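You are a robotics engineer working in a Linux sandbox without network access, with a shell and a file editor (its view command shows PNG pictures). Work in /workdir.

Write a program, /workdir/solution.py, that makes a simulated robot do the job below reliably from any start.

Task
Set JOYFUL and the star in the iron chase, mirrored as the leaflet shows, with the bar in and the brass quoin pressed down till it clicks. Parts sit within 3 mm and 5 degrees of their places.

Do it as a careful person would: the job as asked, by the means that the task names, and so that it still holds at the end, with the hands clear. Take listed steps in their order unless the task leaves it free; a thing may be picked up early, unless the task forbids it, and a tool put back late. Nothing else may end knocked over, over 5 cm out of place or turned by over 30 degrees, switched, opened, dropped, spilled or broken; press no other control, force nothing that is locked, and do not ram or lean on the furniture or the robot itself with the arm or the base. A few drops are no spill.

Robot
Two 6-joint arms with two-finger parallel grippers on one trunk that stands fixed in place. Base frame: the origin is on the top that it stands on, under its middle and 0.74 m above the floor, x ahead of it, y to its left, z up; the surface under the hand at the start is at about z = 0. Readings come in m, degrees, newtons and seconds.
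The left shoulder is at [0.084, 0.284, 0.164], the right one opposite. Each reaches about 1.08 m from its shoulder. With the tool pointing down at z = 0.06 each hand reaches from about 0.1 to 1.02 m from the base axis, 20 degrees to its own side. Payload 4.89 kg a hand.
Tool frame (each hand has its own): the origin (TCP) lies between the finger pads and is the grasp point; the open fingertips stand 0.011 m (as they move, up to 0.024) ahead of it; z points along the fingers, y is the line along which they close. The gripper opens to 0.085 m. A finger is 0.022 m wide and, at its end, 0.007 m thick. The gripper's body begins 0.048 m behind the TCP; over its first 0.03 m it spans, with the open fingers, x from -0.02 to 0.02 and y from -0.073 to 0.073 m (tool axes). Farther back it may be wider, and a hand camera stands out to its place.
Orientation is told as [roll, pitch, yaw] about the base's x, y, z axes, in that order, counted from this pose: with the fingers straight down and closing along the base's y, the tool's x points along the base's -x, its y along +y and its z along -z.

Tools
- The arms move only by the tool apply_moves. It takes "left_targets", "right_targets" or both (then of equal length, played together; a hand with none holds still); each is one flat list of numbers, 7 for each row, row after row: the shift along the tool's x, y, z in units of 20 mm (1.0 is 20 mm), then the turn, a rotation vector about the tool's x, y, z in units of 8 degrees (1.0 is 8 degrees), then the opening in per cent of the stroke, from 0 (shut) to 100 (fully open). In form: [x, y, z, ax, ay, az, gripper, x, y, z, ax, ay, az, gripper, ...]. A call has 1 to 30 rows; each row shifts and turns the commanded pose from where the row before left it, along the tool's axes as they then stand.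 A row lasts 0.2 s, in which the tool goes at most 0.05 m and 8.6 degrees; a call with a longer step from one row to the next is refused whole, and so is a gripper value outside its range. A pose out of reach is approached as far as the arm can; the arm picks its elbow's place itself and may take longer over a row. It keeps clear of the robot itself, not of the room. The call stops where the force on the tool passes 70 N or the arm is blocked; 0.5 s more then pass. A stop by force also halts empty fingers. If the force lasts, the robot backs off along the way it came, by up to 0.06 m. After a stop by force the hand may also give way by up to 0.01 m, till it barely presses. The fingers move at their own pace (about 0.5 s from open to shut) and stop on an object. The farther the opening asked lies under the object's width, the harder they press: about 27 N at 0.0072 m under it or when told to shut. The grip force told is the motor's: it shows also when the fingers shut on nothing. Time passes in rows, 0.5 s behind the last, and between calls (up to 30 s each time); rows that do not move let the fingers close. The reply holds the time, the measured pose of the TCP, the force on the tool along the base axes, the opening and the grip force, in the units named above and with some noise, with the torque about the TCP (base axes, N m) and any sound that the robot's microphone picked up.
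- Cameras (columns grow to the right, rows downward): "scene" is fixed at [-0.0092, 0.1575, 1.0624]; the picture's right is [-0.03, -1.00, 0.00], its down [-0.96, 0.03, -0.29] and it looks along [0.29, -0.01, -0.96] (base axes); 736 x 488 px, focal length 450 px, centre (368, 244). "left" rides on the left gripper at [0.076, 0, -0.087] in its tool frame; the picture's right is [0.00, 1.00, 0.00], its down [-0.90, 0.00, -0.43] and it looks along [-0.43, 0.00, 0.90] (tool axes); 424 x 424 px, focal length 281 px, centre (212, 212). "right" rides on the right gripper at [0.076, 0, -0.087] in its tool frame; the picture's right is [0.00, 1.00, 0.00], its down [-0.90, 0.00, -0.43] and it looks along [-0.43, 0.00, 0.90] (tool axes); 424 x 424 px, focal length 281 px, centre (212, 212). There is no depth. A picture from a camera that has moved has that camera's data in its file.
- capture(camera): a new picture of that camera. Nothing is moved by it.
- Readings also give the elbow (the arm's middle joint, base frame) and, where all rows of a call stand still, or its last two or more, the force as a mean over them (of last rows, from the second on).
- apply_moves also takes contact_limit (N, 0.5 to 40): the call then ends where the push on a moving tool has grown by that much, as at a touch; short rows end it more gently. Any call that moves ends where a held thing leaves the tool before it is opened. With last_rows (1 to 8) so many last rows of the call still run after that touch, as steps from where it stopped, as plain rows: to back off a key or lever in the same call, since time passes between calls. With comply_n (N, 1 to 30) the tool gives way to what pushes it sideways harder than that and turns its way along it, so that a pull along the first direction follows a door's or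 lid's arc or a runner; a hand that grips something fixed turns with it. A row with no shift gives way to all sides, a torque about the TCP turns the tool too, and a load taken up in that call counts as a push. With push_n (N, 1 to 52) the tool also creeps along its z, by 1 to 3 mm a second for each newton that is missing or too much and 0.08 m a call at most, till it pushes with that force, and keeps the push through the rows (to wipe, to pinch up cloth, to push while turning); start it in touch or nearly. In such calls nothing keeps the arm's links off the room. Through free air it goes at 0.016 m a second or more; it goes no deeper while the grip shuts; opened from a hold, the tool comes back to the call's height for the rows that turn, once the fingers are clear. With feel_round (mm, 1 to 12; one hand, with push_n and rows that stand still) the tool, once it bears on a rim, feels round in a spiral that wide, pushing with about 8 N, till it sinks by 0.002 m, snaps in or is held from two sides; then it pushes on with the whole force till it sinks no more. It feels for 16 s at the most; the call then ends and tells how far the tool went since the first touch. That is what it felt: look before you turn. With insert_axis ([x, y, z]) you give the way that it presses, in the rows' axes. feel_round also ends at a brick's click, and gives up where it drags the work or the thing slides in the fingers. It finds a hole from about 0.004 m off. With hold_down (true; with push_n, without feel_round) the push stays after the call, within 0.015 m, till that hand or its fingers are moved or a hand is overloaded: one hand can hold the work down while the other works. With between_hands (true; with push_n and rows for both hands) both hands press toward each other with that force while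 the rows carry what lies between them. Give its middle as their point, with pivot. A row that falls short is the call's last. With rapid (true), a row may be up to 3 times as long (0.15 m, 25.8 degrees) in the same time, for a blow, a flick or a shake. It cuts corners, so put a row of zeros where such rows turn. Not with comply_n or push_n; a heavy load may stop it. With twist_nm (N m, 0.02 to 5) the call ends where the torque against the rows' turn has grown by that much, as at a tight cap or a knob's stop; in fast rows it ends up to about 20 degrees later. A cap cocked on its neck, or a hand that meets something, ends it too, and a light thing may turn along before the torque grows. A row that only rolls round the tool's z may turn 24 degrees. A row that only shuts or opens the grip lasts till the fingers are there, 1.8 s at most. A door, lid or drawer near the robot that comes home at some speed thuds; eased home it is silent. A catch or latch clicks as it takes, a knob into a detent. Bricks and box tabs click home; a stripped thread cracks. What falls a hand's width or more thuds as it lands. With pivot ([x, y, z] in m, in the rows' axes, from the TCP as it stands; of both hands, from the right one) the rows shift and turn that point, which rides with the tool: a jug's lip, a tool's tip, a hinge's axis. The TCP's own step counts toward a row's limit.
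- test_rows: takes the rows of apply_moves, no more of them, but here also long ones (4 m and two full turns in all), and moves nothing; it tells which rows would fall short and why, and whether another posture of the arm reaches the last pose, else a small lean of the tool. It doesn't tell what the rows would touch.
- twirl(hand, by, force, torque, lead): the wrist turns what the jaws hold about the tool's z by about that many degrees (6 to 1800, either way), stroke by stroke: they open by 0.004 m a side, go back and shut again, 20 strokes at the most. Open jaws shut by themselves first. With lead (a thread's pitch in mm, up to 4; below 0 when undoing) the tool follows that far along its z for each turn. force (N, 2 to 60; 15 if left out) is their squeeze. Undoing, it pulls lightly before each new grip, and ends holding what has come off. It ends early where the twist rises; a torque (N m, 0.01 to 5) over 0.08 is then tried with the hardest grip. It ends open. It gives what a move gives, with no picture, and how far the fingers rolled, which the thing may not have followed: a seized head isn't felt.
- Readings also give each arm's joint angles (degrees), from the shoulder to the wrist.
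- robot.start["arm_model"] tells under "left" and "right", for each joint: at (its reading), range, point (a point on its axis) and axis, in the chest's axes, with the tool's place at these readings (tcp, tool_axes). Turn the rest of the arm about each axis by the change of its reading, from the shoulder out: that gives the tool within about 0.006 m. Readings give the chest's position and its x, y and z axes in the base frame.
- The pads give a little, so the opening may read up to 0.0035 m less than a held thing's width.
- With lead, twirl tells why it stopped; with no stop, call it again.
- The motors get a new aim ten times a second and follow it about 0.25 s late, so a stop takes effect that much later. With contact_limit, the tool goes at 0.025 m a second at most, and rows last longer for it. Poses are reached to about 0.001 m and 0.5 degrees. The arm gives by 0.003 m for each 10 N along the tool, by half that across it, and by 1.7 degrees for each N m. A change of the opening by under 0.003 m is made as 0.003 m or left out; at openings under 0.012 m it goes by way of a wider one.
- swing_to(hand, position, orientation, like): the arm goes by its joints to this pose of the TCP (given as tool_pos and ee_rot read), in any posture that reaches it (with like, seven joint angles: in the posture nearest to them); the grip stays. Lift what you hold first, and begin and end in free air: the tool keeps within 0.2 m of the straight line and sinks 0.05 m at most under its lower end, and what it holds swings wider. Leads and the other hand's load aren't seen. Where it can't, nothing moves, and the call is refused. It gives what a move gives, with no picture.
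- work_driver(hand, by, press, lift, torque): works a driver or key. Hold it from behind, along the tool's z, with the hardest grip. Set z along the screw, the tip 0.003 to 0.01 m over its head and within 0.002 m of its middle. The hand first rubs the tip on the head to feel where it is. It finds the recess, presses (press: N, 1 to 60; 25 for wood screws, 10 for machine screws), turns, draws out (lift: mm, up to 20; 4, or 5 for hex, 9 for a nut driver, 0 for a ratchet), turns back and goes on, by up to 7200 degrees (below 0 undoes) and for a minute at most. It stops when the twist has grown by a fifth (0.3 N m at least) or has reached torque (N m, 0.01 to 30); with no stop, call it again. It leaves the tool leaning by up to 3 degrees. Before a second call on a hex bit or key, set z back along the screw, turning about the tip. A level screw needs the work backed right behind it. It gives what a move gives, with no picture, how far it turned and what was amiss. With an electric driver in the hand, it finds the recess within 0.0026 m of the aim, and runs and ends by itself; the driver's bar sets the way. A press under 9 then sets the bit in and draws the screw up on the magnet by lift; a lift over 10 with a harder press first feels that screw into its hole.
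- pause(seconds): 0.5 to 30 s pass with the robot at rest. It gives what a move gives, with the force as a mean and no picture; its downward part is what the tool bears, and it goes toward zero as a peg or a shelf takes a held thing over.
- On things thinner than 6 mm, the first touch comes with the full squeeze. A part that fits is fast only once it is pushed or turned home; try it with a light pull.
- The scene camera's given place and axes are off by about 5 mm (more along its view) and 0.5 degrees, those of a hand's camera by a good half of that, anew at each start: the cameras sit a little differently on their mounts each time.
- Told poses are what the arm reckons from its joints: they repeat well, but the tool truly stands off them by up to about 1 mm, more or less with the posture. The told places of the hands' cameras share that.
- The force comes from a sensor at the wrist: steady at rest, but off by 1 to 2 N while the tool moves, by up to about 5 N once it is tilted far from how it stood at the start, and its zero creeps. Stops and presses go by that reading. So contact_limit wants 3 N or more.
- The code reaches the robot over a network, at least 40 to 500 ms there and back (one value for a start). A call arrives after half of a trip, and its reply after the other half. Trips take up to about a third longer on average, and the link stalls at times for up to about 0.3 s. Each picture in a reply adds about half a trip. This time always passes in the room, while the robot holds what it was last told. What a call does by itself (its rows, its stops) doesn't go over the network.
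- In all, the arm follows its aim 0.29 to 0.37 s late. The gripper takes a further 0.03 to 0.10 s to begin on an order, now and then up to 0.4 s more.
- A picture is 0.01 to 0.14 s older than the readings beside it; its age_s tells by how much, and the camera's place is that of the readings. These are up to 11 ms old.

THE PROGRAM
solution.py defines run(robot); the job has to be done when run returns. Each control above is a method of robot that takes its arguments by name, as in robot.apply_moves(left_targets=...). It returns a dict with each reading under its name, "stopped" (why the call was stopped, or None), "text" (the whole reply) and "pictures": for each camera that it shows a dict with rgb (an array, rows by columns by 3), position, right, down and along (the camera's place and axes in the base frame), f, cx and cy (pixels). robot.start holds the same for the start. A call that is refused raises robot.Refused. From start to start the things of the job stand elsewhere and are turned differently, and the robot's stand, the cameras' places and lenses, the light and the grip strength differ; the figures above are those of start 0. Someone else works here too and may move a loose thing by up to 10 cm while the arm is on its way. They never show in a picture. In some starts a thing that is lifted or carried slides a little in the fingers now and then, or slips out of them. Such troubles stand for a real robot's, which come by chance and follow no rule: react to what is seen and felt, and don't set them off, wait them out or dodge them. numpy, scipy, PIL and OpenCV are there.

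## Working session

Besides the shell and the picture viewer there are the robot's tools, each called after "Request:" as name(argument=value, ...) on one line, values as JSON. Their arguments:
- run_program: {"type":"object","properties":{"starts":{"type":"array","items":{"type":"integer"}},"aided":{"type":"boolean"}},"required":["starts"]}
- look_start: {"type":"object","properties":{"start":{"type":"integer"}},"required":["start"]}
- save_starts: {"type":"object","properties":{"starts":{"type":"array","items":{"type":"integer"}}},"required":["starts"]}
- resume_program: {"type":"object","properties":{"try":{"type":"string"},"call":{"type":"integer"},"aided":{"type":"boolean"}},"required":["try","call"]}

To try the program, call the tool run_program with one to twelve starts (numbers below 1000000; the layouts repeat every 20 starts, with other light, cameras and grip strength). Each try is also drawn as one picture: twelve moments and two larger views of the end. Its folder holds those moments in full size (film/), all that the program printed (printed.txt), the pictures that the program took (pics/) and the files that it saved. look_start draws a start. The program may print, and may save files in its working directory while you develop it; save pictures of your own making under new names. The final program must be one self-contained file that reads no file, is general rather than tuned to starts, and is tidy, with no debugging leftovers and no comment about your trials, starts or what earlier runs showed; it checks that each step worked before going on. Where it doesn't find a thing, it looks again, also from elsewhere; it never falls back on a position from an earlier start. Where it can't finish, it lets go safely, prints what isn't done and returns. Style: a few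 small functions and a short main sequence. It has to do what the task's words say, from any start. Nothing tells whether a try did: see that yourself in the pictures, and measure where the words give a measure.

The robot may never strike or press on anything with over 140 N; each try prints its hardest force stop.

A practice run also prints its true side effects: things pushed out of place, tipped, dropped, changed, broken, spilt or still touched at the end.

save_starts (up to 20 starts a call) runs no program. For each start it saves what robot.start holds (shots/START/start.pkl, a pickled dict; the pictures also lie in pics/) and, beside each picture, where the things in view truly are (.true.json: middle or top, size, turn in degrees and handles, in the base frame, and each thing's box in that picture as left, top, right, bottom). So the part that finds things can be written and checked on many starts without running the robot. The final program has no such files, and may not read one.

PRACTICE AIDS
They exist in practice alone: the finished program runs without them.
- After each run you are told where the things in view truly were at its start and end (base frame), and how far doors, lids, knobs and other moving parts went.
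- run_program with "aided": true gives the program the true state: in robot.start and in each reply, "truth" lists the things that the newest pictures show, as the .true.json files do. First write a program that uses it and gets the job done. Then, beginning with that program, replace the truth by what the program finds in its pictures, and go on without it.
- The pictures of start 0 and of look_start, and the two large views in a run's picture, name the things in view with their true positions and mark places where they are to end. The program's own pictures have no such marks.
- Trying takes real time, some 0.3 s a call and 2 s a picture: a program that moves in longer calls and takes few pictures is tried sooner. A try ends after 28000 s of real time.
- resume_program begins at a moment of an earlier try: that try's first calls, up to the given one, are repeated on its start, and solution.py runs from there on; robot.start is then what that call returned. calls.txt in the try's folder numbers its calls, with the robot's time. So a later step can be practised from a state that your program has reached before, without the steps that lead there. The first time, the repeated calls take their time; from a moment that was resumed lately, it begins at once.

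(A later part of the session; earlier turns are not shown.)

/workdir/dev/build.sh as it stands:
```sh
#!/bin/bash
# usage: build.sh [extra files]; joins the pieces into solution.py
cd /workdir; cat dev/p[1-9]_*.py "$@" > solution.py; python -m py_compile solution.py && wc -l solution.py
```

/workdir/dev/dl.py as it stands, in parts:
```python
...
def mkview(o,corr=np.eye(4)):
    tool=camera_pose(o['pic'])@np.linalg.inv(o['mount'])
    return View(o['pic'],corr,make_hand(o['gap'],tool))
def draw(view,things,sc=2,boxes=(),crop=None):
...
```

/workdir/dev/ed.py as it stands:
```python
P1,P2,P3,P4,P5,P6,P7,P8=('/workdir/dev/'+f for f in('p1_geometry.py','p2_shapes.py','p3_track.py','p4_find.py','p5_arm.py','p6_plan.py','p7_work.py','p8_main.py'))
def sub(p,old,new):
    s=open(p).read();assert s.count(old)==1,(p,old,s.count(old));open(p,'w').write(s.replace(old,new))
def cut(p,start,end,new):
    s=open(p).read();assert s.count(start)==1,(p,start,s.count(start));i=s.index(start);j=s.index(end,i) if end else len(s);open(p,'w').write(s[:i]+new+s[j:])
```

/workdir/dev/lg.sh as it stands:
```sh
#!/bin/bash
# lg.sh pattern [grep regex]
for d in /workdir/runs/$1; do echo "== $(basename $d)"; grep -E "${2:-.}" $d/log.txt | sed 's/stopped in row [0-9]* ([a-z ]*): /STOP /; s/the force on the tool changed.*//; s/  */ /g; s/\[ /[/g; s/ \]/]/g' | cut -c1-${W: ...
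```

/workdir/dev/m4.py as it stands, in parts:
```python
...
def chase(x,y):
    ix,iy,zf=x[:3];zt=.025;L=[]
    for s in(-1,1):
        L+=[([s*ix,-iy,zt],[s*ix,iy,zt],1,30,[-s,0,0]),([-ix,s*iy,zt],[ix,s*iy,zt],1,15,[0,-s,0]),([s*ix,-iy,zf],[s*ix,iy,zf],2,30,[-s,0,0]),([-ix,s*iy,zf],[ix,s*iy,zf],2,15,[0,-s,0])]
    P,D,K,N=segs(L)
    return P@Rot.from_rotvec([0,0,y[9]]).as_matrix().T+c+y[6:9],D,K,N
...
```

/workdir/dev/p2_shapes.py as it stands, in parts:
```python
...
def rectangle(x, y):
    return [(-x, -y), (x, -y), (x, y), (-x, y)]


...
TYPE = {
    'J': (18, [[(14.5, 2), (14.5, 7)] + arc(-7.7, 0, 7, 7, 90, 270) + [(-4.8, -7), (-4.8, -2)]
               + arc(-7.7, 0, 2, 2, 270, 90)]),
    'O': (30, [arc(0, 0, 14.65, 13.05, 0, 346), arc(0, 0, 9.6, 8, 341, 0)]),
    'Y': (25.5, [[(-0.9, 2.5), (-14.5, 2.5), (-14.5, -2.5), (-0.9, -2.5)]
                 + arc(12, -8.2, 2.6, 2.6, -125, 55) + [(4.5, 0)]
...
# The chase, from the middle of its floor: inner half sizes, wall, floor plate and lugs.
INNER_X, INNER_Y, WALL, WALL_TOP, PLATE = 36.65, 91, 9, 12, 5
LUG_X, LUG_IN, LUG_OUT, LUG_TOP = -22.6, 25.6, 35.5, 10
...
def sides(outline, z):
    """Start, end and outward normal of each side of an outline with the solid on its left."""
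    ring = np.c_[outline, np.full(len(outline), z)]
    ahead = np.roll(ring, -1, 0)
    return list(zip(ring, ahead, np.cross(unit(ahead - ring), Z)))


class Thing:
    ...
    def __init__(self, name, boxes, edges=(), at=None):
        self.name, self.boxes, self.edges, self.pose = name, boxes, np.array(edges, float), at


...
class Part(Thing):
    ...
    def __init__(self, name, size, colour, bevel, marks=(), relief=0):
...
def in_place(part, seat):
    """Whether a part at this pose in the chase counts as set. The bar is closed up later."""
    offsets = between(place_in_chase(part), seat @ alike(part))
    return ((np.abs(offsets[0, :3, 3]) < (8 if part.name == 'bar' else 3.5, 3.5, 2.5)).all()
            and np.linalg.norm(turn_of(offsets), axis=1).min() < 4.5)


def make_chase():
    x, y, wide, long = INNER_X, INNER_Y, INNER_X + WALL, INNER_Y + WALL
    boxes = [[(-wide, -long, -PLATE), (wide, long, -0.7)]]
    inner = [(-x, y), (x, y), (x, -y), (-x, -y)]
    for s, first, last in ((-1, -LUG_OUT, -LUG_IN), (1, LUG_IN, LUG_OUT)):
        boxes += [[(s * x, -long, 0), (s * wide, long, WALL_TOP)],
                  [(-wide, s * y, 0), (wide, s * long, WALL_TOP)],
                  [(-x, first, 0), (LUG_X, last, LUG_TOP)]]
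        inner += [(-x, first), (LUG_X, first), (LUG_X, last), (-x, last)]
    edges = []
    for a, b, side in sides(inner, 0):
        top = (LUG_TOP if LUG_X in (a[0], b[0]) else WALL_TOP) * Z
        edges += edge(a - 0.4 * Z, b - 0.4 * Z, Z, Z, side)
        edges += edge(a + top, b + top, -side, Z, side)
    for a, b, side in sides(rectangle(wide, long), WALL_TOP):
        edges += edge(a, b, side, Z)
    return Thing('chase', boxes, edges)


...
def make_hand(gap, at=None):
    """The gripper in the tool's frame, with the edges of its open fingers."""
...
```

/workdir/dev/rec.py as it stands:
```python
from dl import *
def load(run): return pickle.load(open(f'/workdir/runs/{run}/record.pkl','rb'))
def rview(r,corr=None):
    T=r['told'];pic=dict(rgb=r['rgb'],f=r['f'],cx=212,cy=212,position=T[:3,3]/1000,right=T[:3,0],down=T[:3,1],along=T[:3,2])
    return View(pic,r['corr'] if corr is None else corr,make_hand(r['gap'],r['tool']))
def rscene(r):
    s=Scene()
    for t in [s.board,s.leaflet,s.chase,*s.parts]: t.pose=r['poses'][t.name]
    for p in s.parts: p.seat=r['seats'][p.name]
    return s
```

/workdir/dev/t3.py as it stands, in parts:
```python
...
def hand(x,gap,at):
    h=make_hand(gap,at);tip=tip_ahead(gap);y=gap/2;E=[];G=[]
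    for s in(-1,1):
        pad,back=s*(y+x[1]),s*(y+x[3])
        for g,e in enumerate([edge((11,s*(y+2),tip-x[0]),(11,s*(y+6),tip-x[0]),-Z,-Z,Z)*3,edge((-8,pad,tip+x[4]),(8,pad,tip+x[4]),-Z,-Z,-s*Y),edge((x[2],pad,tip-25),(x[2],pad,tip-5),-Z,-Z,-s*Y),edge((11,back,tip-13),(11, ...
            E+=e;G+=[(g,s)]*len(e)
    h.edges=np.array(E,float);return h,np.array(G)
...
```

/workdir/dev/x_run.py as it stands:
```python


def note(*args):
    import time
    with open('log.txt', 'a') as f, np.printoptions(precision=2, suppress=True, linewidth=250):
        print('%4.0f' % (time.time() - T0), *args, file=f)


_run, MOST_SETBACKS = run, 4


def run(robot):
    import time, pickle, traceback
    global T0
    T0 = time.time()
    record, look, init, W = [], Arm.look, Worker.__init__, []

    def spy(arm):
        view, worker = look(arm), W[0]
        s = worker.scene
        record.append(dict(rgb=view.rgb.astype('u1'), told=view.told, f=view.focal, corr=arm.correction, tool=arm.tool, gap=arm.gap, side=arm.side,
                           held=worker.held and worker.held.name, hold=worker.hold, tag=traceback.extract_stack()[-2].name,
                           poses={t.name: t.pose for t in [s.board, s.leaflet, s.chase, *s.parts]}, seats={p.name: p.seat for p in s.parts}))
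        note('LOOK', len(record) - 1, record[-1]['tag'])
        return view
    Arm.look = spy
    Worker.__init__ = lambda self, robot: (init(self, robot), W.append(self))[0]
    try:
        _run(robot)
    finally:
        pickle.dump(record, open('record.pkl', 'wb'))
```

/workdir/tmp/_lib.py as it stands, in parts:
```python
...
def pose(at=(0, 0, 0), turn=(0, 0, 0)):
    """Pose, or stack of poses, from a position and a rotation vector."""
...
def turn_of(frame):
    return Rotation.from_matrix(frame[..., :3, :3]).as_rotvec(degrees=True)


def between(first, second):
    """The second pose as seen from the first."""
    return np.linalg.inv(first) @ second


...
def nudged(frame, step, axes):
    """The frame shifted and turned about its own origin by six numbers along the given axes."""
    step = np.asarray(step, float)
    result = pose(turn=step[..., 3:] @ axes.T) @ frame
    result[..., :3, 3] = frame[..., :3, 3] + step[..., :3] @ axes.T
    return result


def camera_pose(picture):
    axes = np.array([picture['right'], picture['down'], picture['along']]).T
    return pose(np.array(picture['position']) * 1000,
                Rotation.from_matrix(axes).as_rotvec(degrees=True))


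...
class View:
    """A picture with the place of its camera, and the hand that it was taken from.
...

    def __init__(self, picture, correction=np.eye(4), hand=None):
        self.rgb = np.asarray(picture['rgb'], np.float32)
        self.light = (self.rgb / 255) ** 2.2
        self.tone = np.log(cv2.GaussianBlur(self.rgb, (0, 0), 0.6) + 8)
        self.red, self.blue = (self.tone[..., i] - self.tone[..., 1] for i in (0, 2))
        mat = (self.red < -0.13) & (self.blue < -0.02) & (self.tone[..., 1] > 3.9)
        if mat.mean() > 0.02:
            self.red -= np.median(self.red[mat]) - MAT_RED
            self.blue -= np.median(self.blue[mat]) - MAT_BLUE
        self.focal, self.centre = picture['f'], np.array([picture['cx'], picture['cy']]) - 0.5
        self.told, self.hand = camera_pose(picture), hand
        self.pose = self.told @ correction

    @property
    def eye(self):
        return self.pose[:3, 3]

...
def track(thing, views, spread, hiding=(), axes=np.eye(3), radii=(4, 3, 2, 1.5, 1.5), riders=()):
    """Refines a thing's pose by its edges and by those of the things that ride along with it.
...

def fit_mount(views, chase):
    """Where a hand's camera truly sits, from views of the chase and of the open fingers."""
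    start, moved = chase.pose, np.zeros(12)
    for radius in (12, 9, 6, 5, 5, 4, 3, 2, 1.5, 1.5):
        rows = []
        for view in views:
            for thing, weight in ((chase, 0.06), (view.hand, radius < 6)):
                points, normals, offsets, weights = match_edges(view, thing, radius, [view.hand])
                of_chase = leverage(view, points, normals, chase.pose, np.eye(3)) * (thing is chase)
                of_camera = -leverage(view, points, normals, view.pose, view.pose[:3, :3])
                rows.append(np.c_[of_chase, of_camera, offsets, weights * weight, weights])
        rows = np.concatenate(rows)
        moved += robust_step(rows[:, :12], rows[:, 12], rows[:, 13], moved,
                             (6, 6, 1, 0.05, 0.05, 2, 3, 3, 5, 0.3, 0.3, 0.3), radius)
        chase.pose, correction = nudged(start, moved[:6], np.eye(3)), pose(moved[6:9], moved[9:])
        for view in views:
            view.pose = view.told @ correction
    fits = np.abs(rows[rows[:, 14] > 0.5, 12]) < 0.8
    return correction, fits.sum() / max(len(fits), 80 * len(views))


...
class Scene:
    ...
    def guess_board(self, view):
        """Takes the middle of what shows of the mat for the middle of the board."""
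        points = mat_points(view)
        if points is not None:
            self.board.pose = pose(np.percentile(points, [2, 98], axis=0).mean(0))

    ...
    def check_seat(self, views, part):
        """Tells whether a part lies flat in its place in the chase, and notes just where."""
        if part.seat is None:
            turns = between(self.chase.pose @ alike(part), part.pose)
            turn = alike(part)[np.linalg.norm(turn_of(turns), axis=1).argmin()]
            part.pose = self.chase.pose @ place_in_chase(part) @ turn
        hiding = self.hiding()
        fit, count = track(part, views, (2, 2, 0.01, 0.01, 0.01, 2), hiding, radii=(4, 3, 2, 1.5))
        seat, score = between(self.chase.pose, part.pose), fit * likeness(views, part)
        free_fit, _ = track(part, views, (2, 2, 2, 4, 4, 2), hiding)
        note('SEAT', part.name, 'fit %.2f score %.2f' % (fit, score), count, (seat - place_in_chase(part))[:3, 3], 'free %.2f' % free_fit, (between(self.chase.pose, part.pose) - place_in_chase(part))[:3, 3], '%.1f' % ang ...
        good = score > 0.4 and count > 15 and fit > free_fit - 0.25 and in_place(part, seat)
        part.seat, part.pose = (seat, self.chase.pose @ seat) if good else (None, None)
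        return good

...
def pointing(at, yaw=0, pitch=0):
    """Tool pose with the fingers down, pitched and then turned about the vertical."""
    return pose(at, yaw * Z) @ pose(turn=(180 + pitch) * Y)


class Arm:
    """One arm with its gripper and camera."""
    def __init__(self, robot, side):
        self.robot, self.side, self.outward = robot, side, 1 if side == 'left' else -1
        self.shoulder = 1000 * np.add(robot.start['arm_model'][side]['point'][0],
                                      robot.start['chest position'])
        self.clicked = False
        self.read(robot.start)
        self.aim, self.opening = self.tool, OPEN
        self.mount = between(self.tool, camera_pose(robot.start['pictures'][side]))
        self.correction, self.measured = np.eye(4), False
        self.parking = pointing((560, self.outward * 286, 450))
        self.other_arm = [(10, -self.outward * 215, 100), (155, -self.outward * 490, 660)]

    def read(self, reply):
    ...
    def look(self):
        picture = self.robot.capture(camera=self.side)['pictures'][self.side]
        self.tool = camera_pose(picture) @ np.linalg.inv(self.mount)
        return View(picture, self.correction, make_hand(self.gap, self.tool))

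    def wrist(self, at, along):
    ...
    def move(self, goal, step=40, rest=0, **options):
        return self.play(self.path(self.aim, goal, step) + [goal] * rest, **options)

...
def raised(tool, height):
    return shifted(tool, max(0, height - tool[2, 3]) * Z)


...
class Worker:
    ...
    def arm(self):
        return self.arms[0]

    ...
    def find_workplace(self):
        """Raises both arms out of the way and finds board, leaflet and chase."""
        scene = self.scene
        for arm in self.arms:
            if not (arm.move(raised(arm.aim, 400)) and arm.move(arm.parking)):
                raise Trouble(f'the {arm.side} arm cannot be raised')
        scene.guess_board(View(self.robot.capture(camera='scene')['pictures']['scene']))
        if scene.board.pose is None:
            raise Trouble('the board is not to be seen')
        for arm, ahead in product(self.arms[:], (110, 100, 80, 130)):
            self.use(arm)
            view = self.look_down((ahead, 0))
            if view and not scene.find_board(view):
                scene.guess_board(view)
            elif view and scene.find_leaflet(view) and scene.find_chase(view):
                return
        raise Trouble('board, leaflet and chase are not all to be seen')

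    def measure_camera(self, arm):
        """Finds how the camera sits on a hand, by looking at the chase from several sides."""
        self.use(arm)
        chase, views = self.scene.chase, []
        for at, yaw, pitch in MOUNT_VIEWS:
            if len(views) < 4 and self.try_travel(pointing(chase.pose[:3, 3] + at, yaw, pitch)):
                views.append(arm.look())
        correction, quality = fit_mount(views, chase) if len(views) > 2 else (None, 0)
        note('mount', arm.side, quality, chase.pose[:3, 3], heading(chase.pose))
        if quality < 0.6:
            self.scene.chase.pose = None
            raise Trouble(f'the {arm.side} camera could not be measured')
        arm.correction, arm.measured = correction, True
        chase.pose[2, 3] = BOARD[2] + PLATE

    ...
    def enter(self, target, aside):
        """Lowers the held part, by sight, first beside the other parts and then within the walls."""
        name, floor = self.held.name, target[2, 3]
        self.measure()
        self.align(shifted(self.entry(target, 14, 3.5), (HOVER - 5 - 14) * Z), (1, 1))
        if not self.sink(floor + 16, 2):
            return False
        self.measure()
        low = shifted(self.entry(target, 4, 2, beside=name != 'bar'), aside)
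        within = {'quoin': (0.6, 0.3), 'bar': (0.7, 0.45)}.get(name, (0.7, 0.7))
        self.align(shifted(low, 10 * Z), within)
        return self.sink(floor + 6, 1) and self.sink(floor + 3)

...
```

View /workdir/tmp/a.png

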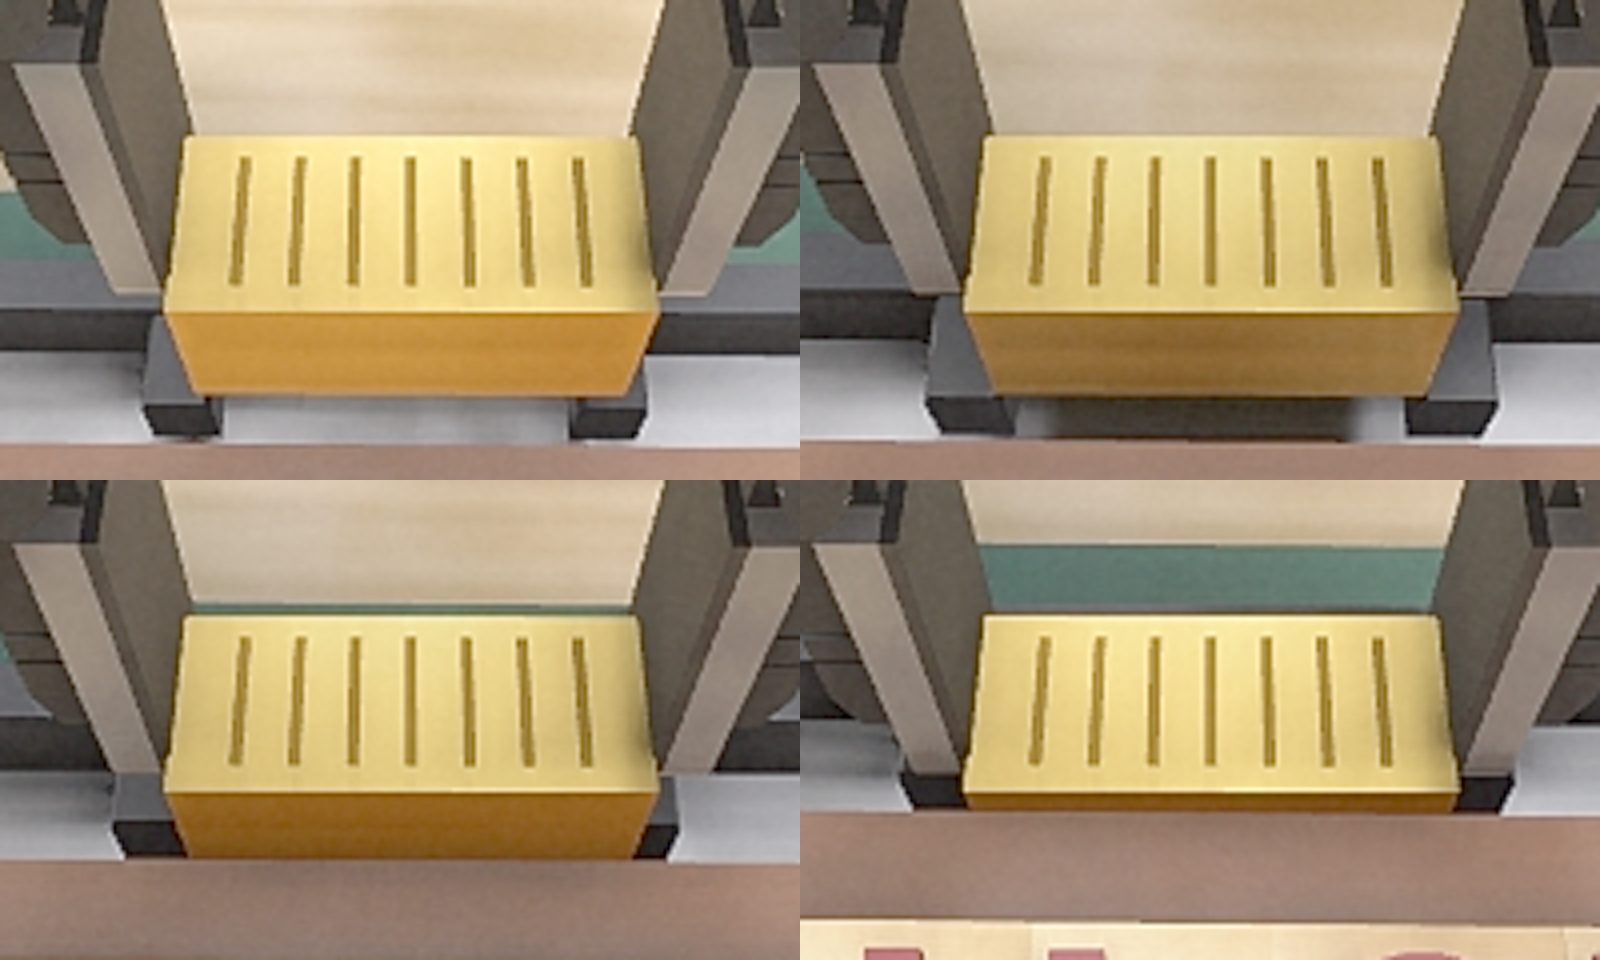

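```bash
cd /workdir; cp dev/x_exp.py dev/x_exp_quoin.py; cat > dev/x_exp.py <<'E'


def note(*args):
    with open('log.txt', 'a') as f, np.printoptions(precision=2, suppress=True, linewidth=250):
        print(*args, file=f)


def run(robot):
    for side in ('right', 'left'):
        a = Arm(robot, side)
        note('mount', a.mount[:3, 3], a.tool[:3, 3])
        def rep(tag):
            t = a.tool
            reply = robot.capture(camera=side); c = camera_pose(reply['pictures'][side])
            d = c @ np.linalg.inv(a.mount)
            note(tag, 'read', t[:3, 3], a.reply[side + '_ee_rot'], 'cam-read', (d - t)[:3, 3], 'in tool', between(t, d)[:3, 3], turn_of(between(t, d)), reply.get(side + '_tool_pos'), reply['pictures'][side]['position'])
        rep('start')
        a.move(raised(a.aim, 400), rest=2); rep('up')
        for yaw in (0, 90, 180, -90):
            a.move(pointing((300, a.outward * 60, 200), yaw), rest=3); rep(yaw)
        a.move(pointing((300, a.outward * 60, 200), 0, 25), rest=3); rep('pitch')
        a.move(a.parking)
    note(list(robot.capture(camera=side)), robot.capture(camera=side)['text'])
E
bash dev/build.sh dev/x_exp.py
```

```text
1555 solution.py
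```

Request:
run_program(starts=[2])

```text
start 2: the program ran to its end; ended at 63 s after 32 calls; force stops 0; side effects: none; picture: runs/018_start2/film.png
truly, at the start (base frame, m): letter j block middle [0.431, -0.001, 0.02], turned 72.0 degrees; letter o block middle [0.184, -0.226, 0.017], turned -90.0 degrees; letter y block middle [0.222, 0.14, 0.02], turned -101.0 degrees; letter f block middle [0.325, -0.24, 0.02], turned -10.0 degrees; letter u block middle [0.403, 0.246, 0.017], turned 31.0 degrees; letter l block middle [0.382, -0.236, 0.02], turned 68.0 degrees; star block middle [0.42, -0.151, 0.02], turned -56.0 degrees; spacing bar middle [0.363, -0.014, 0.017], turned -104.0 degrees; brass quoin middle [0.313, -0.189, 0.019], turned 174.0 degrees; greeting in type leaflet middle [0.606, 0.02, 0.133], turned -88.0 degrees; jute twine middle [0.63, -0.455, 0.037], turned 90.0 degrees; envelope pack middle [0.62, 0.465, 0.01], turned -83.0 degrees
truly, at the end (base frame, m): letter j block middle [0.431, -0.001, 0.02], turned 72.0 degrees; letter o block middle [0.184, -0.226, 0.017], turned -90.0 degrees; letter y block middle [0.222, 0.14, 0.02], turned -101.0 degrees; letter f block middle [0.325, -0.24, 0.02], turned -10.0 degrees; letter u block middle [0.403, 0.246, 0.017], turned 31.0 degrees; letter l block middle [0.382, -0.236, 0.02], turned 68.0 degrees; star block middle [0.42, -0.151, 0.02], turned -56.0 degrees; spacing bar middle [0.363, -0.014, 0.017], turned -104.0 degrees; brass quoin middle [0.313, -0.189, 0.019], turned 174.0 degrees
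```

```bash
cd /workdir; W=260 dev/lg.sh 018_start2
```

```text
== 018_start2
mount [76.2 0.9 -86.7] [592.7 -267.1 283.7]
start read [592.7 -267.1 283.7] [0.0, 0.0, 0.0] cam-read [-0.01 0.1 0.09] in tool [0.01 0.1 -0.09] [-0.01 0.01 0.01] None [0.52 -0.27 0.37]
up read [592.4 -266.7 400.] [0.0, 0.0, 0.0] cam-read [0.17 -0.16 -0.22] in tool [-0.17 -0.16 0.22] [-0.01 0.02 -0.01] None [0.52 -0.27 0.49]
0 read [299.6 -60.1 200.] [0.1, 0.1, 0.1] cam-read [0.12 0.08 0.24] in tool [-0.12 0.08 -0.24] [0.02 0.02 -0.02] None [0.22 -0.06 0.29]
90 read [299.6 -60. 199.7] [0.2, 0.1, 89.8] cam-read [1.54 0.96 0.16] in tool [-0.96 -1.54 -0.17] [-0.01 -0.07 -0.] None [0.3 -0.14 0.29]
180 read [299.5 -59.9 199.7] [0.0, -0.2, -179.9] cam-read [0.43 1.93 0.22] in tool [0.43 -1.93 -0.23] [0.03 -0.04 0.02] None [0.38 -0.06 0.29]
-90 read [299.4 -59.9 199.5] [-0.1, 0.1, -89.8] cam-read [-0.65 0.91 0.2] in tool [0.91 -0.65 -0.2] [0.08 -0.02 -0.04] None [0.3 0.02 0.29]
pitch read [299.4 -59.6 199.7] [0.3, 25.1, 0.0] cam-read [0.42 -0.04 0.16] in tool [-0.31 -0.04 -0.32] [0.04 0. 0.03] None [0.27 -0.06 0.31]
mount [76.65 0.83 -87.17] [547.4 273. 259.6]
start read [547.4 273. 259.6] [0.0, 0.1, 0.1] cam-read [0.01 0. -0.09] in tool [-0.01 0. 0.09] [0. -0.01 -0.] None [0.47 0.27 0.35]
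up read [547. 273.4 400.] [0.0, 0.0, 0.1] cam-read [0.19 -0.49 -0.01] in tool [-0.19 -0.49 0.01] [-0.01 0.11 0.] None [0.47 0.27 0.49]
0 read [299.4 60. 200.2] [0.0, 0.1, 0.0] cam-read [0.25 0.07 0.16] in tool [-0.25 0.07 -0.16] [-0.04 0.03 -0.03] None [0.22 0.06 0.29]
90 read [299.5 60. 199.9] [0.2, 0.0, 89.9] cam-read [0.87 1.11 0.29] in tool [-1.11 -0.87 -0.29] [0.02 -0.04 -0.01] None [0.3 -0.02 0.29]
180 read [299.2 60.4 199.4] [0.1, -0.1, -179.9] cam-read [-0.37 1.5 0.63] in tool [-0.37 -1.5 -0.63] [0.07 -0.05 -0.04] None [0.38 0.06 0.29]
-90 read [299.3 60.4 199.9] [0.1, 0.0, -90.1] cam-read [-0.77 0.33 0.25] in tool [0.33 -0.77 -0.25] [0.01 -0.01 -0.04] None [0.3 0.14 0.29]
pitch read [299.8 60.4 200.5] [0.0, 25.1, 0.0] cam-read [-0.02 -0.02 0.06] in tool [0.04 -0.02 -0.05] [0.01 -0.02 -0.09] None [0.27 0.06 0.31]
['stopped', 'text', 'taken', 'pictures'] taken
```

```bash
cd /workdir/dev; export OMP_NUM_THREADS=1; python - <<'E'
from dl import *
for s in range(19):
    st=pickle.load(open(f'/workdir/shots/{s}/start.pkl','rb'))
    class R: start=st
    print(s,[Arm(R,k).mount[:3,3] for k in('left','right')],[turn_of(Arm(R,k).mount) for k in('left','right')], st['chest position'])
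E
```

```text
0 [array([ 76.6,  -0.8, -87.4]), array([ 77. ,  -0.6, -86.8])] [array([-20.05, -20.04,  88.35]), array([-20.03, -20.02,  88.35])] [0.0001, 0.0002, 0.1641]
1 [array([ 76.1,  -0.4, -87. ]), array([ 76.4,  -0.8, -86.5])] [array([-20.  , -20.06,  88.36]), array([-20.  , -20.04,  88.36])] [-0.0002, 0.0, 0.1641]
2 [array([ 76.65,   0.83, -87.17]), array([ 76.2,   0.9, -86.7])] [array([-19.98, -19.97,  88.39]), array([-19.99, -19.93,  88.36])] [-0.0, 0.0, 0.1641]
3 [array([ 75.6 ,  -0.29, -87.4 ]), array([ 75.55,  -0.25, -87.03])] [array([-19.93, -20.  ,  88.44]), array([-19.92, -19.93,  88.38])] [-0.0001, -0.0, 0.164]
4 [array([ 77.  ,  -0.37, -86.9 ]), array([ 77.4 ,  -0.22, -86.7 ])] [array([-20.03, -20.05,  88.39]), array([-20.  , -20.05,  88.37])] [0.0001, 0.0001, 0.164]
5 [array([ 77.1,  -0.1, -87.5]), array([ 77.1,  -0.1, -86.6])] [array([-19.93, -19.96,  88.49]), array([-20.  , -19.95,  88.45])] [0.0, -0.0001, 0.164]
6 [array([ 76.2,  -0.4, -87.4]), array([ 76.2,  -0.7, -86.8])] [array([-19.96, -20.01,  88.43]), array([-19.93, -20.  ,  88.46])] [-0.0001, 0.0, 0.1638]
7 [array([ 76.7 ,   0.67, -87.2 ]), array([ 76.65,   0.58, -86.93])] [array([-20.02, -19.86,  88.28]), array([-19.98, -19.86,  88.26])] [-0.0001, -0.0, 0.1639]
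8 [array([ 76.4,  -0.6, -87.5]), array([ 76.5,  -0.4, -86.8])] [array([-20.06, -19.91,  88.4 ]), array([-20.04, -19.9 ,  88.42])] [0.0001, -0.0001, 0.1643]
9 [array([ 77.2,   0. , -87.3]), array([ 77. ,  -0.2, -86.5])] [array([-19.9 , -20.03,  88.48]), array([-19.93, -19.98,  88.46])] [0.0001, -0.0001, 0.1641]
10 [array([ 75.9,   0.4, -87.2]), array([ 75.8,   0.4, -86.6])] [array([-20.03, -19.98,  88.21]), array([-20.06, -19.97,  88.26])] [0.0, -0.0, 0.1639]
11 [array([ 76.7,  -0.5, -87.5]), array([ 77. ,  -0.4, -86.8])] [array([-19.93, -19.96,  88.41]), array([-19.98, -20.03,  88.38])] [-0.0, 0.0001, 0.1641]
12 [array([ 75.8,   0.5, -87.4]), array([ 75.75,   0.6 , -86.83])] [array([-20.  , -19.98,  88.39]), array([-19.98, -19.93,  88.38])] [0.0001, -0.0, 0.164]
13 [array([ 76.9 ,  -0.17, -87.1 ]), array([ 77.1,  -0.2, -86.7])] [array([-20.03, -19.98,  88.35]), array([-20.04, -19.95,  88.34])] [-0.0001, 0.0001, 0.164]
14 [array([ 76.9,   0.8, -87.4]), array([ 76.45,   0.7 , -86.73])] [array([-20.  , -20.12,  88.4 ]), array([-19.99, -19.99,  88.42])] [0.0001, -0.0001, 0.1639]
15 [array([ 75.7 ,  -0.22, -87.3 ]), array([ 76.2 ,  -0.37, -86.6 ])] [array([-20.  , -19.95,  88.41]), array([-20.01, -20.02,  88.37])] [0.0001, -0.0001, 0.1638]
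16 [array([ 76.7,  -0.7, -87.5]), array([ 76.9 ,  -0.47, -86.5 ])] [array([-19.96, -19.95,  88.41]), array([-19.96, -19.92,  88.47])] [0.0, 0.0, 0.1639]
17 [array([ 76.95,   0.15, -87.17]), array([ 76.75,   0.5 , -86.73])] [array([-20.07, -19.93,  88.32]), array([-20.04, -19.97,  88.3 ])] [0.0001, -0.0, 0.1641]
18 [array([ 75.6 ,   0.19, -87.36]), array([ 75.9,  -0.1, -86.8])] [array([-20.14, -19.97,  88.28]), array([-20.07, -19.99,  88.29])] [0.0002, -0.0, 0.164]
```

```bash
cd /workdir; python - <<'E'
import json,glob
seen=set()
for f in sorted(glob.glob('/workdir/shots/*/pics/*.true.json')):
    for t in json.load(open(f))['things']:
        k=(t['name'],tuple(t['size']),tuple(t.get('foot_top_z',())))
        if k not in seen and t.get('tilt',0)==0: seen.add(k)
for k in sorted(seen): print(k)
E
cat dev/cal.py
```

```text
('brass quoin', (0.05, 0.022, 0.021), (0.008, 0.029))
('envelope pack', (0.162, 0.114, 0.02), (0.0, 0.02))
('greeting in type leaflet', (0.42, 0.193, 0.265), (0.0, 0.265))
('iron chase', (0.201, 0.093, 0.017), (0.008, 0.025))
('jute twine', (0.05, 0.05, 0.074), (0.0, 0.074))
('letter f block', (0.023, 0.036, 0.023), (0.008, 0.031))
('letter j block', (0.018, 0.036, 0.023), (0.008, 0.031))
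('letter l block', (0.02, 0.036, 0.023), (0.008, 0.031))
('letter o block', (0.03, 0.036, 0.023), (0.008, 0.031))
('letter u block', (0.028, 0.036, 0.023), (0.008, 0.031))
('letter y block', (0.026, 0.036, 0.023), (0.008, 0.031))
('letterpress board', (0.52, 0.24, 0.008), (0.0, 0.008))
('spacing bar', (0.18, 0.014, 0.018), (0.0, 0.018))
('spacing bar', (0.18, 0.014, 0.018), (0.008, 0.026))
('star block', (0.034, 0.036, 0.023), (0.008, 0.031))
from rec import *
# rectified close views of each block top, with the model outline
ims=[]
for run in sys.argv[1:]:
  for i,r in enumerate(load(run)):
    if r['tag']!='pick':continue
    s=rscene(r);v=rview(r);tip=place(r['tool'],(0,0,72))
    p=min([p for p in s.parts if p.pose is not None and p.seat is None],key=lambda p:np.linalg.norm(p.pose[:3,3]-tip))
    if p.name not in TYPE:continue
    f,c=track(p,[v],(8,8,3,1,1,8) if is_flat(p.pose) else TILTED,s.hiding(),radii=(5,3,2,1.5,1.5))
    print(run,i,p.name,'%.2f'%f,c,p.pose[2,3].round(2),angle(p.pose[:3,2],Z).round(1))
    k=10;g=np.dstack(np.meshgrid(np.arange(-200,200)/k,np.arange(-200,200)/k,indexing='ij')+(np.full((400,400),p.half[2]+RELIEF),)) if 0 else None
    xs,ys=np.meshgrid(np.arange(-200,200)/k,np.arange(-200,200)/k,indexing='ij')
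    im=sample(v.rgb,v.project(place(p.pose,np.dstack([xs,ys,np.full_like(xs,p.half[2]+RELIEF)]))))[:,:,::-1]
    im=np.clip(im*200/np.percentile(im,95),0,255).astype('u1').copy()
    for o in TYPE[p.name][1]:cv2.polylines(im,[np.int32((np.array(o)[:,::-1]*k+200)*8)],True,(0,255,0),1,cv2.LINE_AA,3)
    e=place(np.linalg.inv(p.pose),v.eye);cv2.line(im,(200,200),tuple(np.int32(200+e[1::-1])),(255,0,0),1)
    ims.append((p.name,im))
sheet([im for _,im in sorted(ims,key=lambda t:t[0])][:16],4)
```

```bash
cd /workdir/dev
python - <<'E'
from ed import *
sub(P3,'''    def __init__(self, picture, correction=np.eye(4), hand=None):''','''    def __init__(self, picture, camera, hand=None):''')
sub(P3,'''        self.told, self.hand = camera_pose(picture), hand
        self.pose = self.told @ correction
''','''        self.pose, self.hand = camera, hand
''')
sub(P3,'''def fit_mount(views, chase):''','''def fit_mount(views, chase, told):''')
sub(P3,'''        chase.pose, correction = nudged(start, moved[:6], np.eye(3)), pose(moved[6:9], moved[9:])
        for view in views:
            view.pose = view.told @ correction
''','''        chase.pose, mount = nudged(start, moved[:6], np.eye(3)), told @ pose(moved[6:9], moved[9:])
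        for view in views:
            view.pose = view.hand.pose @ mount
''')
sub(P3,"    return correction, fits.sum()","    return mount, fits.sum()")
sub(P5,'''        self.correction, self.measured = np.eye(4), False
''','''        self.measured = False
''')
sub(P5,'''        picture = self.robot.capture(camera=self.side)['pictures'][self.side]
        self.tool = camera_pose(picture) @ np.linalg.inv(self.mount)
        return View(picture, self.correction, make_hand(self.gap, self.tool))
''','''        self.read(self.robot.pause(seconds=0.5))
        picture = self.robot.capture(camera=self.side)['pictures'][self.side]
        return View(picture, self.tool @ self.mount, make_hand(self.gap, self.tool))
''')
sub(P7,'''        scene.guess_board(View(self.robot.capture(camera='scene')['pictures']['scene']))
''','''        picture = self.robot.capture(camera='scene')['pictures']['scene']
        scene.guess_board(View(picture, camera_pose(picture)))
''')
sub(P7,"correction, quality = fit_mount(views, chase) if","mount, quality = fit_mount(views, chase, arm.mount) if")
sub(P7,"arm.correction, arm.measured = correction, True","arm.mount, arm.measured = mount, True")
sub(P7,"beside=name != 'bar'","beside=name in TYPE")
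sub(P2,"36.65, 91, 9, 12, 5","36.65, 91, 9.6, 12, 5")
sub(P2,"sides(rectangle(wide, long), WALL_TOP)","sides(rectangle(wide - 0.6, long - 0.6), WALL_TOP)")
sub(P2,"(8 if part.name == 'bar' else 3.5, 3.5, 2.5)","(8 if part.name == 'bar' else 3.5, 3.5, 3.5)")
sub(P4,"fit, count = track(part, views, (2, 2, 0.01, 0.01, 0.01, 2), hiding, radii=(4, 3, 2, 1.5))",
"proud = 1.5 if part.name == 'quoin' else 0.01\n        fit, count = track(part, views, (2, 2, proud, 0.01, 0.01, 2), hiding, radii=(4, 3, 2, 1.5))")
sub('x_run.py',"told=view.told, f=view.focal, corr=arm.correction,","told=view.pose, f=view.focal, corr=np.eye(4),")
sub('rec.py',"View(pic,r['corr'] if corr is None else corr,","View(pic,T@(r['corr'] if corr is None else corr),")
sub('dl.py',"View(o['pic'],corr,","View(o['pic'],camera_pose(o['pic'])@corr,")
E
grep -n "fit_mount\|\.told\|correction" *.py | grep -v "^p[1-8]" | cut -c1-140; cd ..; bash dev/build.sh dev/x_run.py
```

```text
t1.py:10:            for v in V:v.pose=v.told
t1.py:11:            c,q=fit_mount(V,ch)
t2.py:9:        V4=[mkview(o) for o in O if o['side']==side and o['tag']=='cal'];c4,q4=fit_mount(V4,ch);z4=ch.pose[:3,3]-(b[0]-50,b[1],13)
t2.py:12:        c,q=fit_mount(V,ch)
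t3.py:15:        ch=make_chase();ch.pose=pose((b[0]-50,b[1],13));c,q=fit_mount(V,ch)
t3.py:23:            v.pose=v.told@pose(s['m'][:3],s['m'][3:]);v.hand,G=hand(x,s['gap'],v.hand.pose)
t4.py:8:        ch=make_chase();ch.pose=pose((b[0]-50+3,b[1]-3,13));c,q=fit_mount(V,ch);C[s,side]=c
x_exp_quoin.py:22:    a.mount = between(r['tool'], r['told']); a.correction = r['corr']
1564 solution.py
```

Request:
run_program(starts=[5,7,8,9])

```text
start 5: the program ran to its end; ended at 514 s after 351 calls; force stops 0; side effects: none; picture: runs/019_start5/film.png
truly, at the start (base frame, m): letter j block middle [0.397, 0.162, 0.02], turned -135.0 degrees; letter o block middle [0.221, -0.246, 0.02], turned 83.0 degrees; letter y block middle [0.256, 0.149, 0.02], turned 147.0 degrees; letter f block middle [0.302, -0.241, 0.02], turned 125.0 degrees; letter u block middle [0.365, 0.23, 0.02], turned -9.0 degrees; letter l block middle [0.346, -0.099, 0.02], turned -30.0 degrees; star block middle [0.345, 0.062, 0.02], turned 96.0 degrees; spacing bar middle [0.403, -0.025, 0.017], turned -90.0 degrees; brass quoin middle [0.351, -0.025, 0.019], turned -90.0 degrees; greeting in type leaflet middle [0.579, 0.043, 0.133], turned -90.0 degrees; envelope pack middle [0.62, 0.465, 0.01], turned -83.0 degrees; letterpress board middle [0.315, -0.025, 0.004], turned -90.0 degrees; iron chase middle [0.265, -0.025, 0.017], turned -90.0 degrees
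truly, at the end (base frame, m): letter j block middle [0.284, -0.107, 0.025], turned -90.0 degrees; letter o block middle [0.284, -0.082, 0.025], turned 90.0 degrees; letter y block middle [0.284, -0.054, 0.025], turned -90.0 degrees; letter f block middle [0.284, -0.03, 0.025], turned -90.0 degrees; letter u block middle [0.284, -0.005, 0.025], turned -90.0 degrees; letter l block middle [0.284, 0.02, 0.025], turned -90.0 degrees; star block middle [0.284, 0.047, 0.025], turned -90.0 degrees; spacing bar middle [0.259, -0.025, 0.022], turned -90.0 degrees; brass quoin middle [0.24, -0.025, 0.024], turned -90.0 degrees; greeting in type leaflet middle [0.579, 0.043, 0.133], turned -90.0 degrees
Done: all is set and the quoin is home.

start 7: the program ran to its end; ended at 517 s after 371 calls; force stops 0; side effects: none; picture: runs/019_start7/film.png
truly, at the start (base frame, m): letter j block middle [0.353, -0.021, 0.02], turned -129.0 degrees; letter o block middle [0.316, -0.346, 0.017], turned -137.0 degrees; letter y block middle [0.208, 0.071, 0.02], turned -74.0 degrees; letter f block middle [0.322, -0.236, 0.02], turned 85.0 degrees; letter u block middle [0.197, 0.179, 0.02], turned 46.0 degrees; letter l block middle [0.42, -0.236, 0.02], turned -167.0 degrees; star block middle [0.384, 0.077, 0.02], turned -134.0 degrees; spacing bar middle [0.403, -0.075, 0.017], turned -90.0 degrees; brass quoin middle [0.343, -0.11, 0.019], turned -107.0 degrees; greeting in type leaflet middle [0.577, -0.072, 0.133], turned -87.0 degrees; envelope pack middle [0.62, 0.415, 0.01], turned -83.0 degrees; letterpress board middle [0.315, -0.075, 0.004], turned -90.0 degrees; iron chase middle [0.265, -0.075, 0.017], turned -90.0 degrees
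truly, at the end (base frame, m): letter j block middle [0.284, -0.157, 0.025], turned -90.0 degrees; letter o block middle [0.284, -0.133, 0.025], turned -90.0 degrees; letter y block middle [0.284, -0.105, 0.025], turned -90.0 degrees; letter f block middle [0.284, -0.08, 0.025], turned -90.0 degrees; letter u block middle [0.284, -0.055, 0.025], turned -90.0 degrees; letter l block middle [0.284, -0.031, 0.025], turned -90.0 degrees; star block middle [0.284, -0.003, 0.025], turned -90.0 degrees; spacing bar middle [0.259, -0.076, 0.022], turned -90.0 degrees; brass quoin middle [0.24, -0.075, 0.024], turned -90.0 degrees; greeting in type leaflet middle [0.577, -0.072, 0.133], turned -87.0 degrees
Setback: no hand can get to the chase.
Done: all is set and the quoin is home.

start 8: the program ran to its end; ended at 530 s after 367 calls; force stops 0; side effects: none; picture: runs/019_start8/film.png
truly, at the start (base frame, m): letter j block middle [0.302, 0.183, 0.02], turned -110.0 degrees; letter o block middle [0.394, -0.284, 0.02], turned -40.0 degrees; letter y block middle [0.276, 0.134, 0.02], turned -120.0 degrees; letter f block middle [0.298, -0.162, 0.02], turned 157.0 degrees; letter u block middle [0.188, 0.212, 0.018], turned -84.0 degrees; letter l block middle [0.361, -0.083, 0.02], turned -114.0 degrees; star block middle [0.392, 0.127, 0.02], turned 135.0 degrees; spacing bar middle [0.403, -0.025, 0.017], turned -90.0 degrees; brass quoin middle [0.327, 0.126, 0.019], turned -82.0 degrees; greeting in type leaflet middle [0.596, -0.087, 0.133], turned -95.0 degrees; envelope pack middle [0.62, 0.465, 0.01], turned -83.0 degrees; letterpress board middle [0.315, -0.025, 0.004], turned -90.0 degrees; iron chase middle [0.265, -0.025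, 0.017], turned -90.0 degrees
truly, at the end (base frame, m): letter j block middle [0.284, -0.107, 0.025], turned -90.0 degrees; letter o block middle [0.284, -0.083, 0.025], turned -90.0 degrees; letter y block middle [0.284, -0.055, 0.025], turned -90.0 degrees; letter f block middle [0.284, -0.03, 0.025], turned -90.0 degrees; letter u block middle [0.284, -0.005, 0.025], turned -90.0 degrees; letter l block middle [0.284, 0.02, 0.025], turned -90.0 degrees; star block middle [0.284, 0.047, 0.025], turned -90.0 degrees; spacing bar middle [0.259, -0.026, 0.022], turned -90.0 degrees; brass quoin middle [0.24, -0.025, 0.024], turned -90.0 degrees; greeting in type leaflet middle [0.596, -0.087, 0.133], turned -95.0 degrees
Setback: no hand can get to the chase.
Done: all is set and the quoin is home.

start 9: the program ran to its end; ended at 748 s after 420 calls; force stops 0; side effects: none; picture: runs/019_start9/film.png
truly, at the start (base frame, m): letter j block middle [0.427, 0.063, 0.02], turned 37.0 degrees; letter o block middle [0.27, -0.294, 0.02], turned 76.0 degrees; letter y block middle [0.245, 0.058, 0.02], turned 96.0 degrees; letter f block middle [0.34, -0.309, 0.02], turned -24.0 degrees; letter u block middle [0.204, 0.131, 0.02], turned -165.0 degrees; letter l block middle [0.445, -0.255, 0.017], turned -37.0 degrees; star block middle [0.301, 0.091, 0.02], turned 105.0 degrees; spacing bar middle [0.403, -0.125, 0.017], turned -90.0 degrees; brass quoin middle [0.354, -0.151, 0.019], turned 136.0 degrees; envelope pack middle [0.62, 0.365, 0.01], turned -83.0 degrees; greeting in type leaflet middle [0.591, -0.103, 0.133], turned -87.0 degrees; jute twine middle [0.63, -0.555, 0.037], turned 90.0 degrees; letterpress board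 middle [0.315, -0.125, 0.004], turned -90.0 degrees; iron chase middle [0.265, -0.125, 0.017], turned -90.0 degrees
truly, at the end (base frame, m): letter j block middle [0.283, -0.207, 0.025], turned -90.0 degrees; letter o block middle [0.283, -0.182, 0.025], turned 90.0 degrees; letter y block middle [0.284, -0.154, 0.025], turned -90.0 degrees; letter f block middle [0.284, -0.13, 0.025], turned -90.0 degrees; letter u block middle [0.284, -0.105, 0.025], turned -90.0 degrees; letter l block middle [0.284, -0.08, 0.025], turned -90.0 degrees; star block middle [0.284, -0.053, 0.025], turned -90.0 degrees; spacing bar middle [0.259, -0.125, 0.022], turned -90.0 degrees; brass quoin middle [0.24, -0.125, 0.024], turned 90.0 degrees; greeting in type leaflet middle [0.591, -0.103, 0.133], turned -87.0 degrees; envelope pack middle [0.62, 0.365, 0.01], turned -83.0 degrees
Setback: not all that is needed next is to be seen.
Setback: not all that is needed next is to be seen.
Done: all is set and the quoin is home.
```

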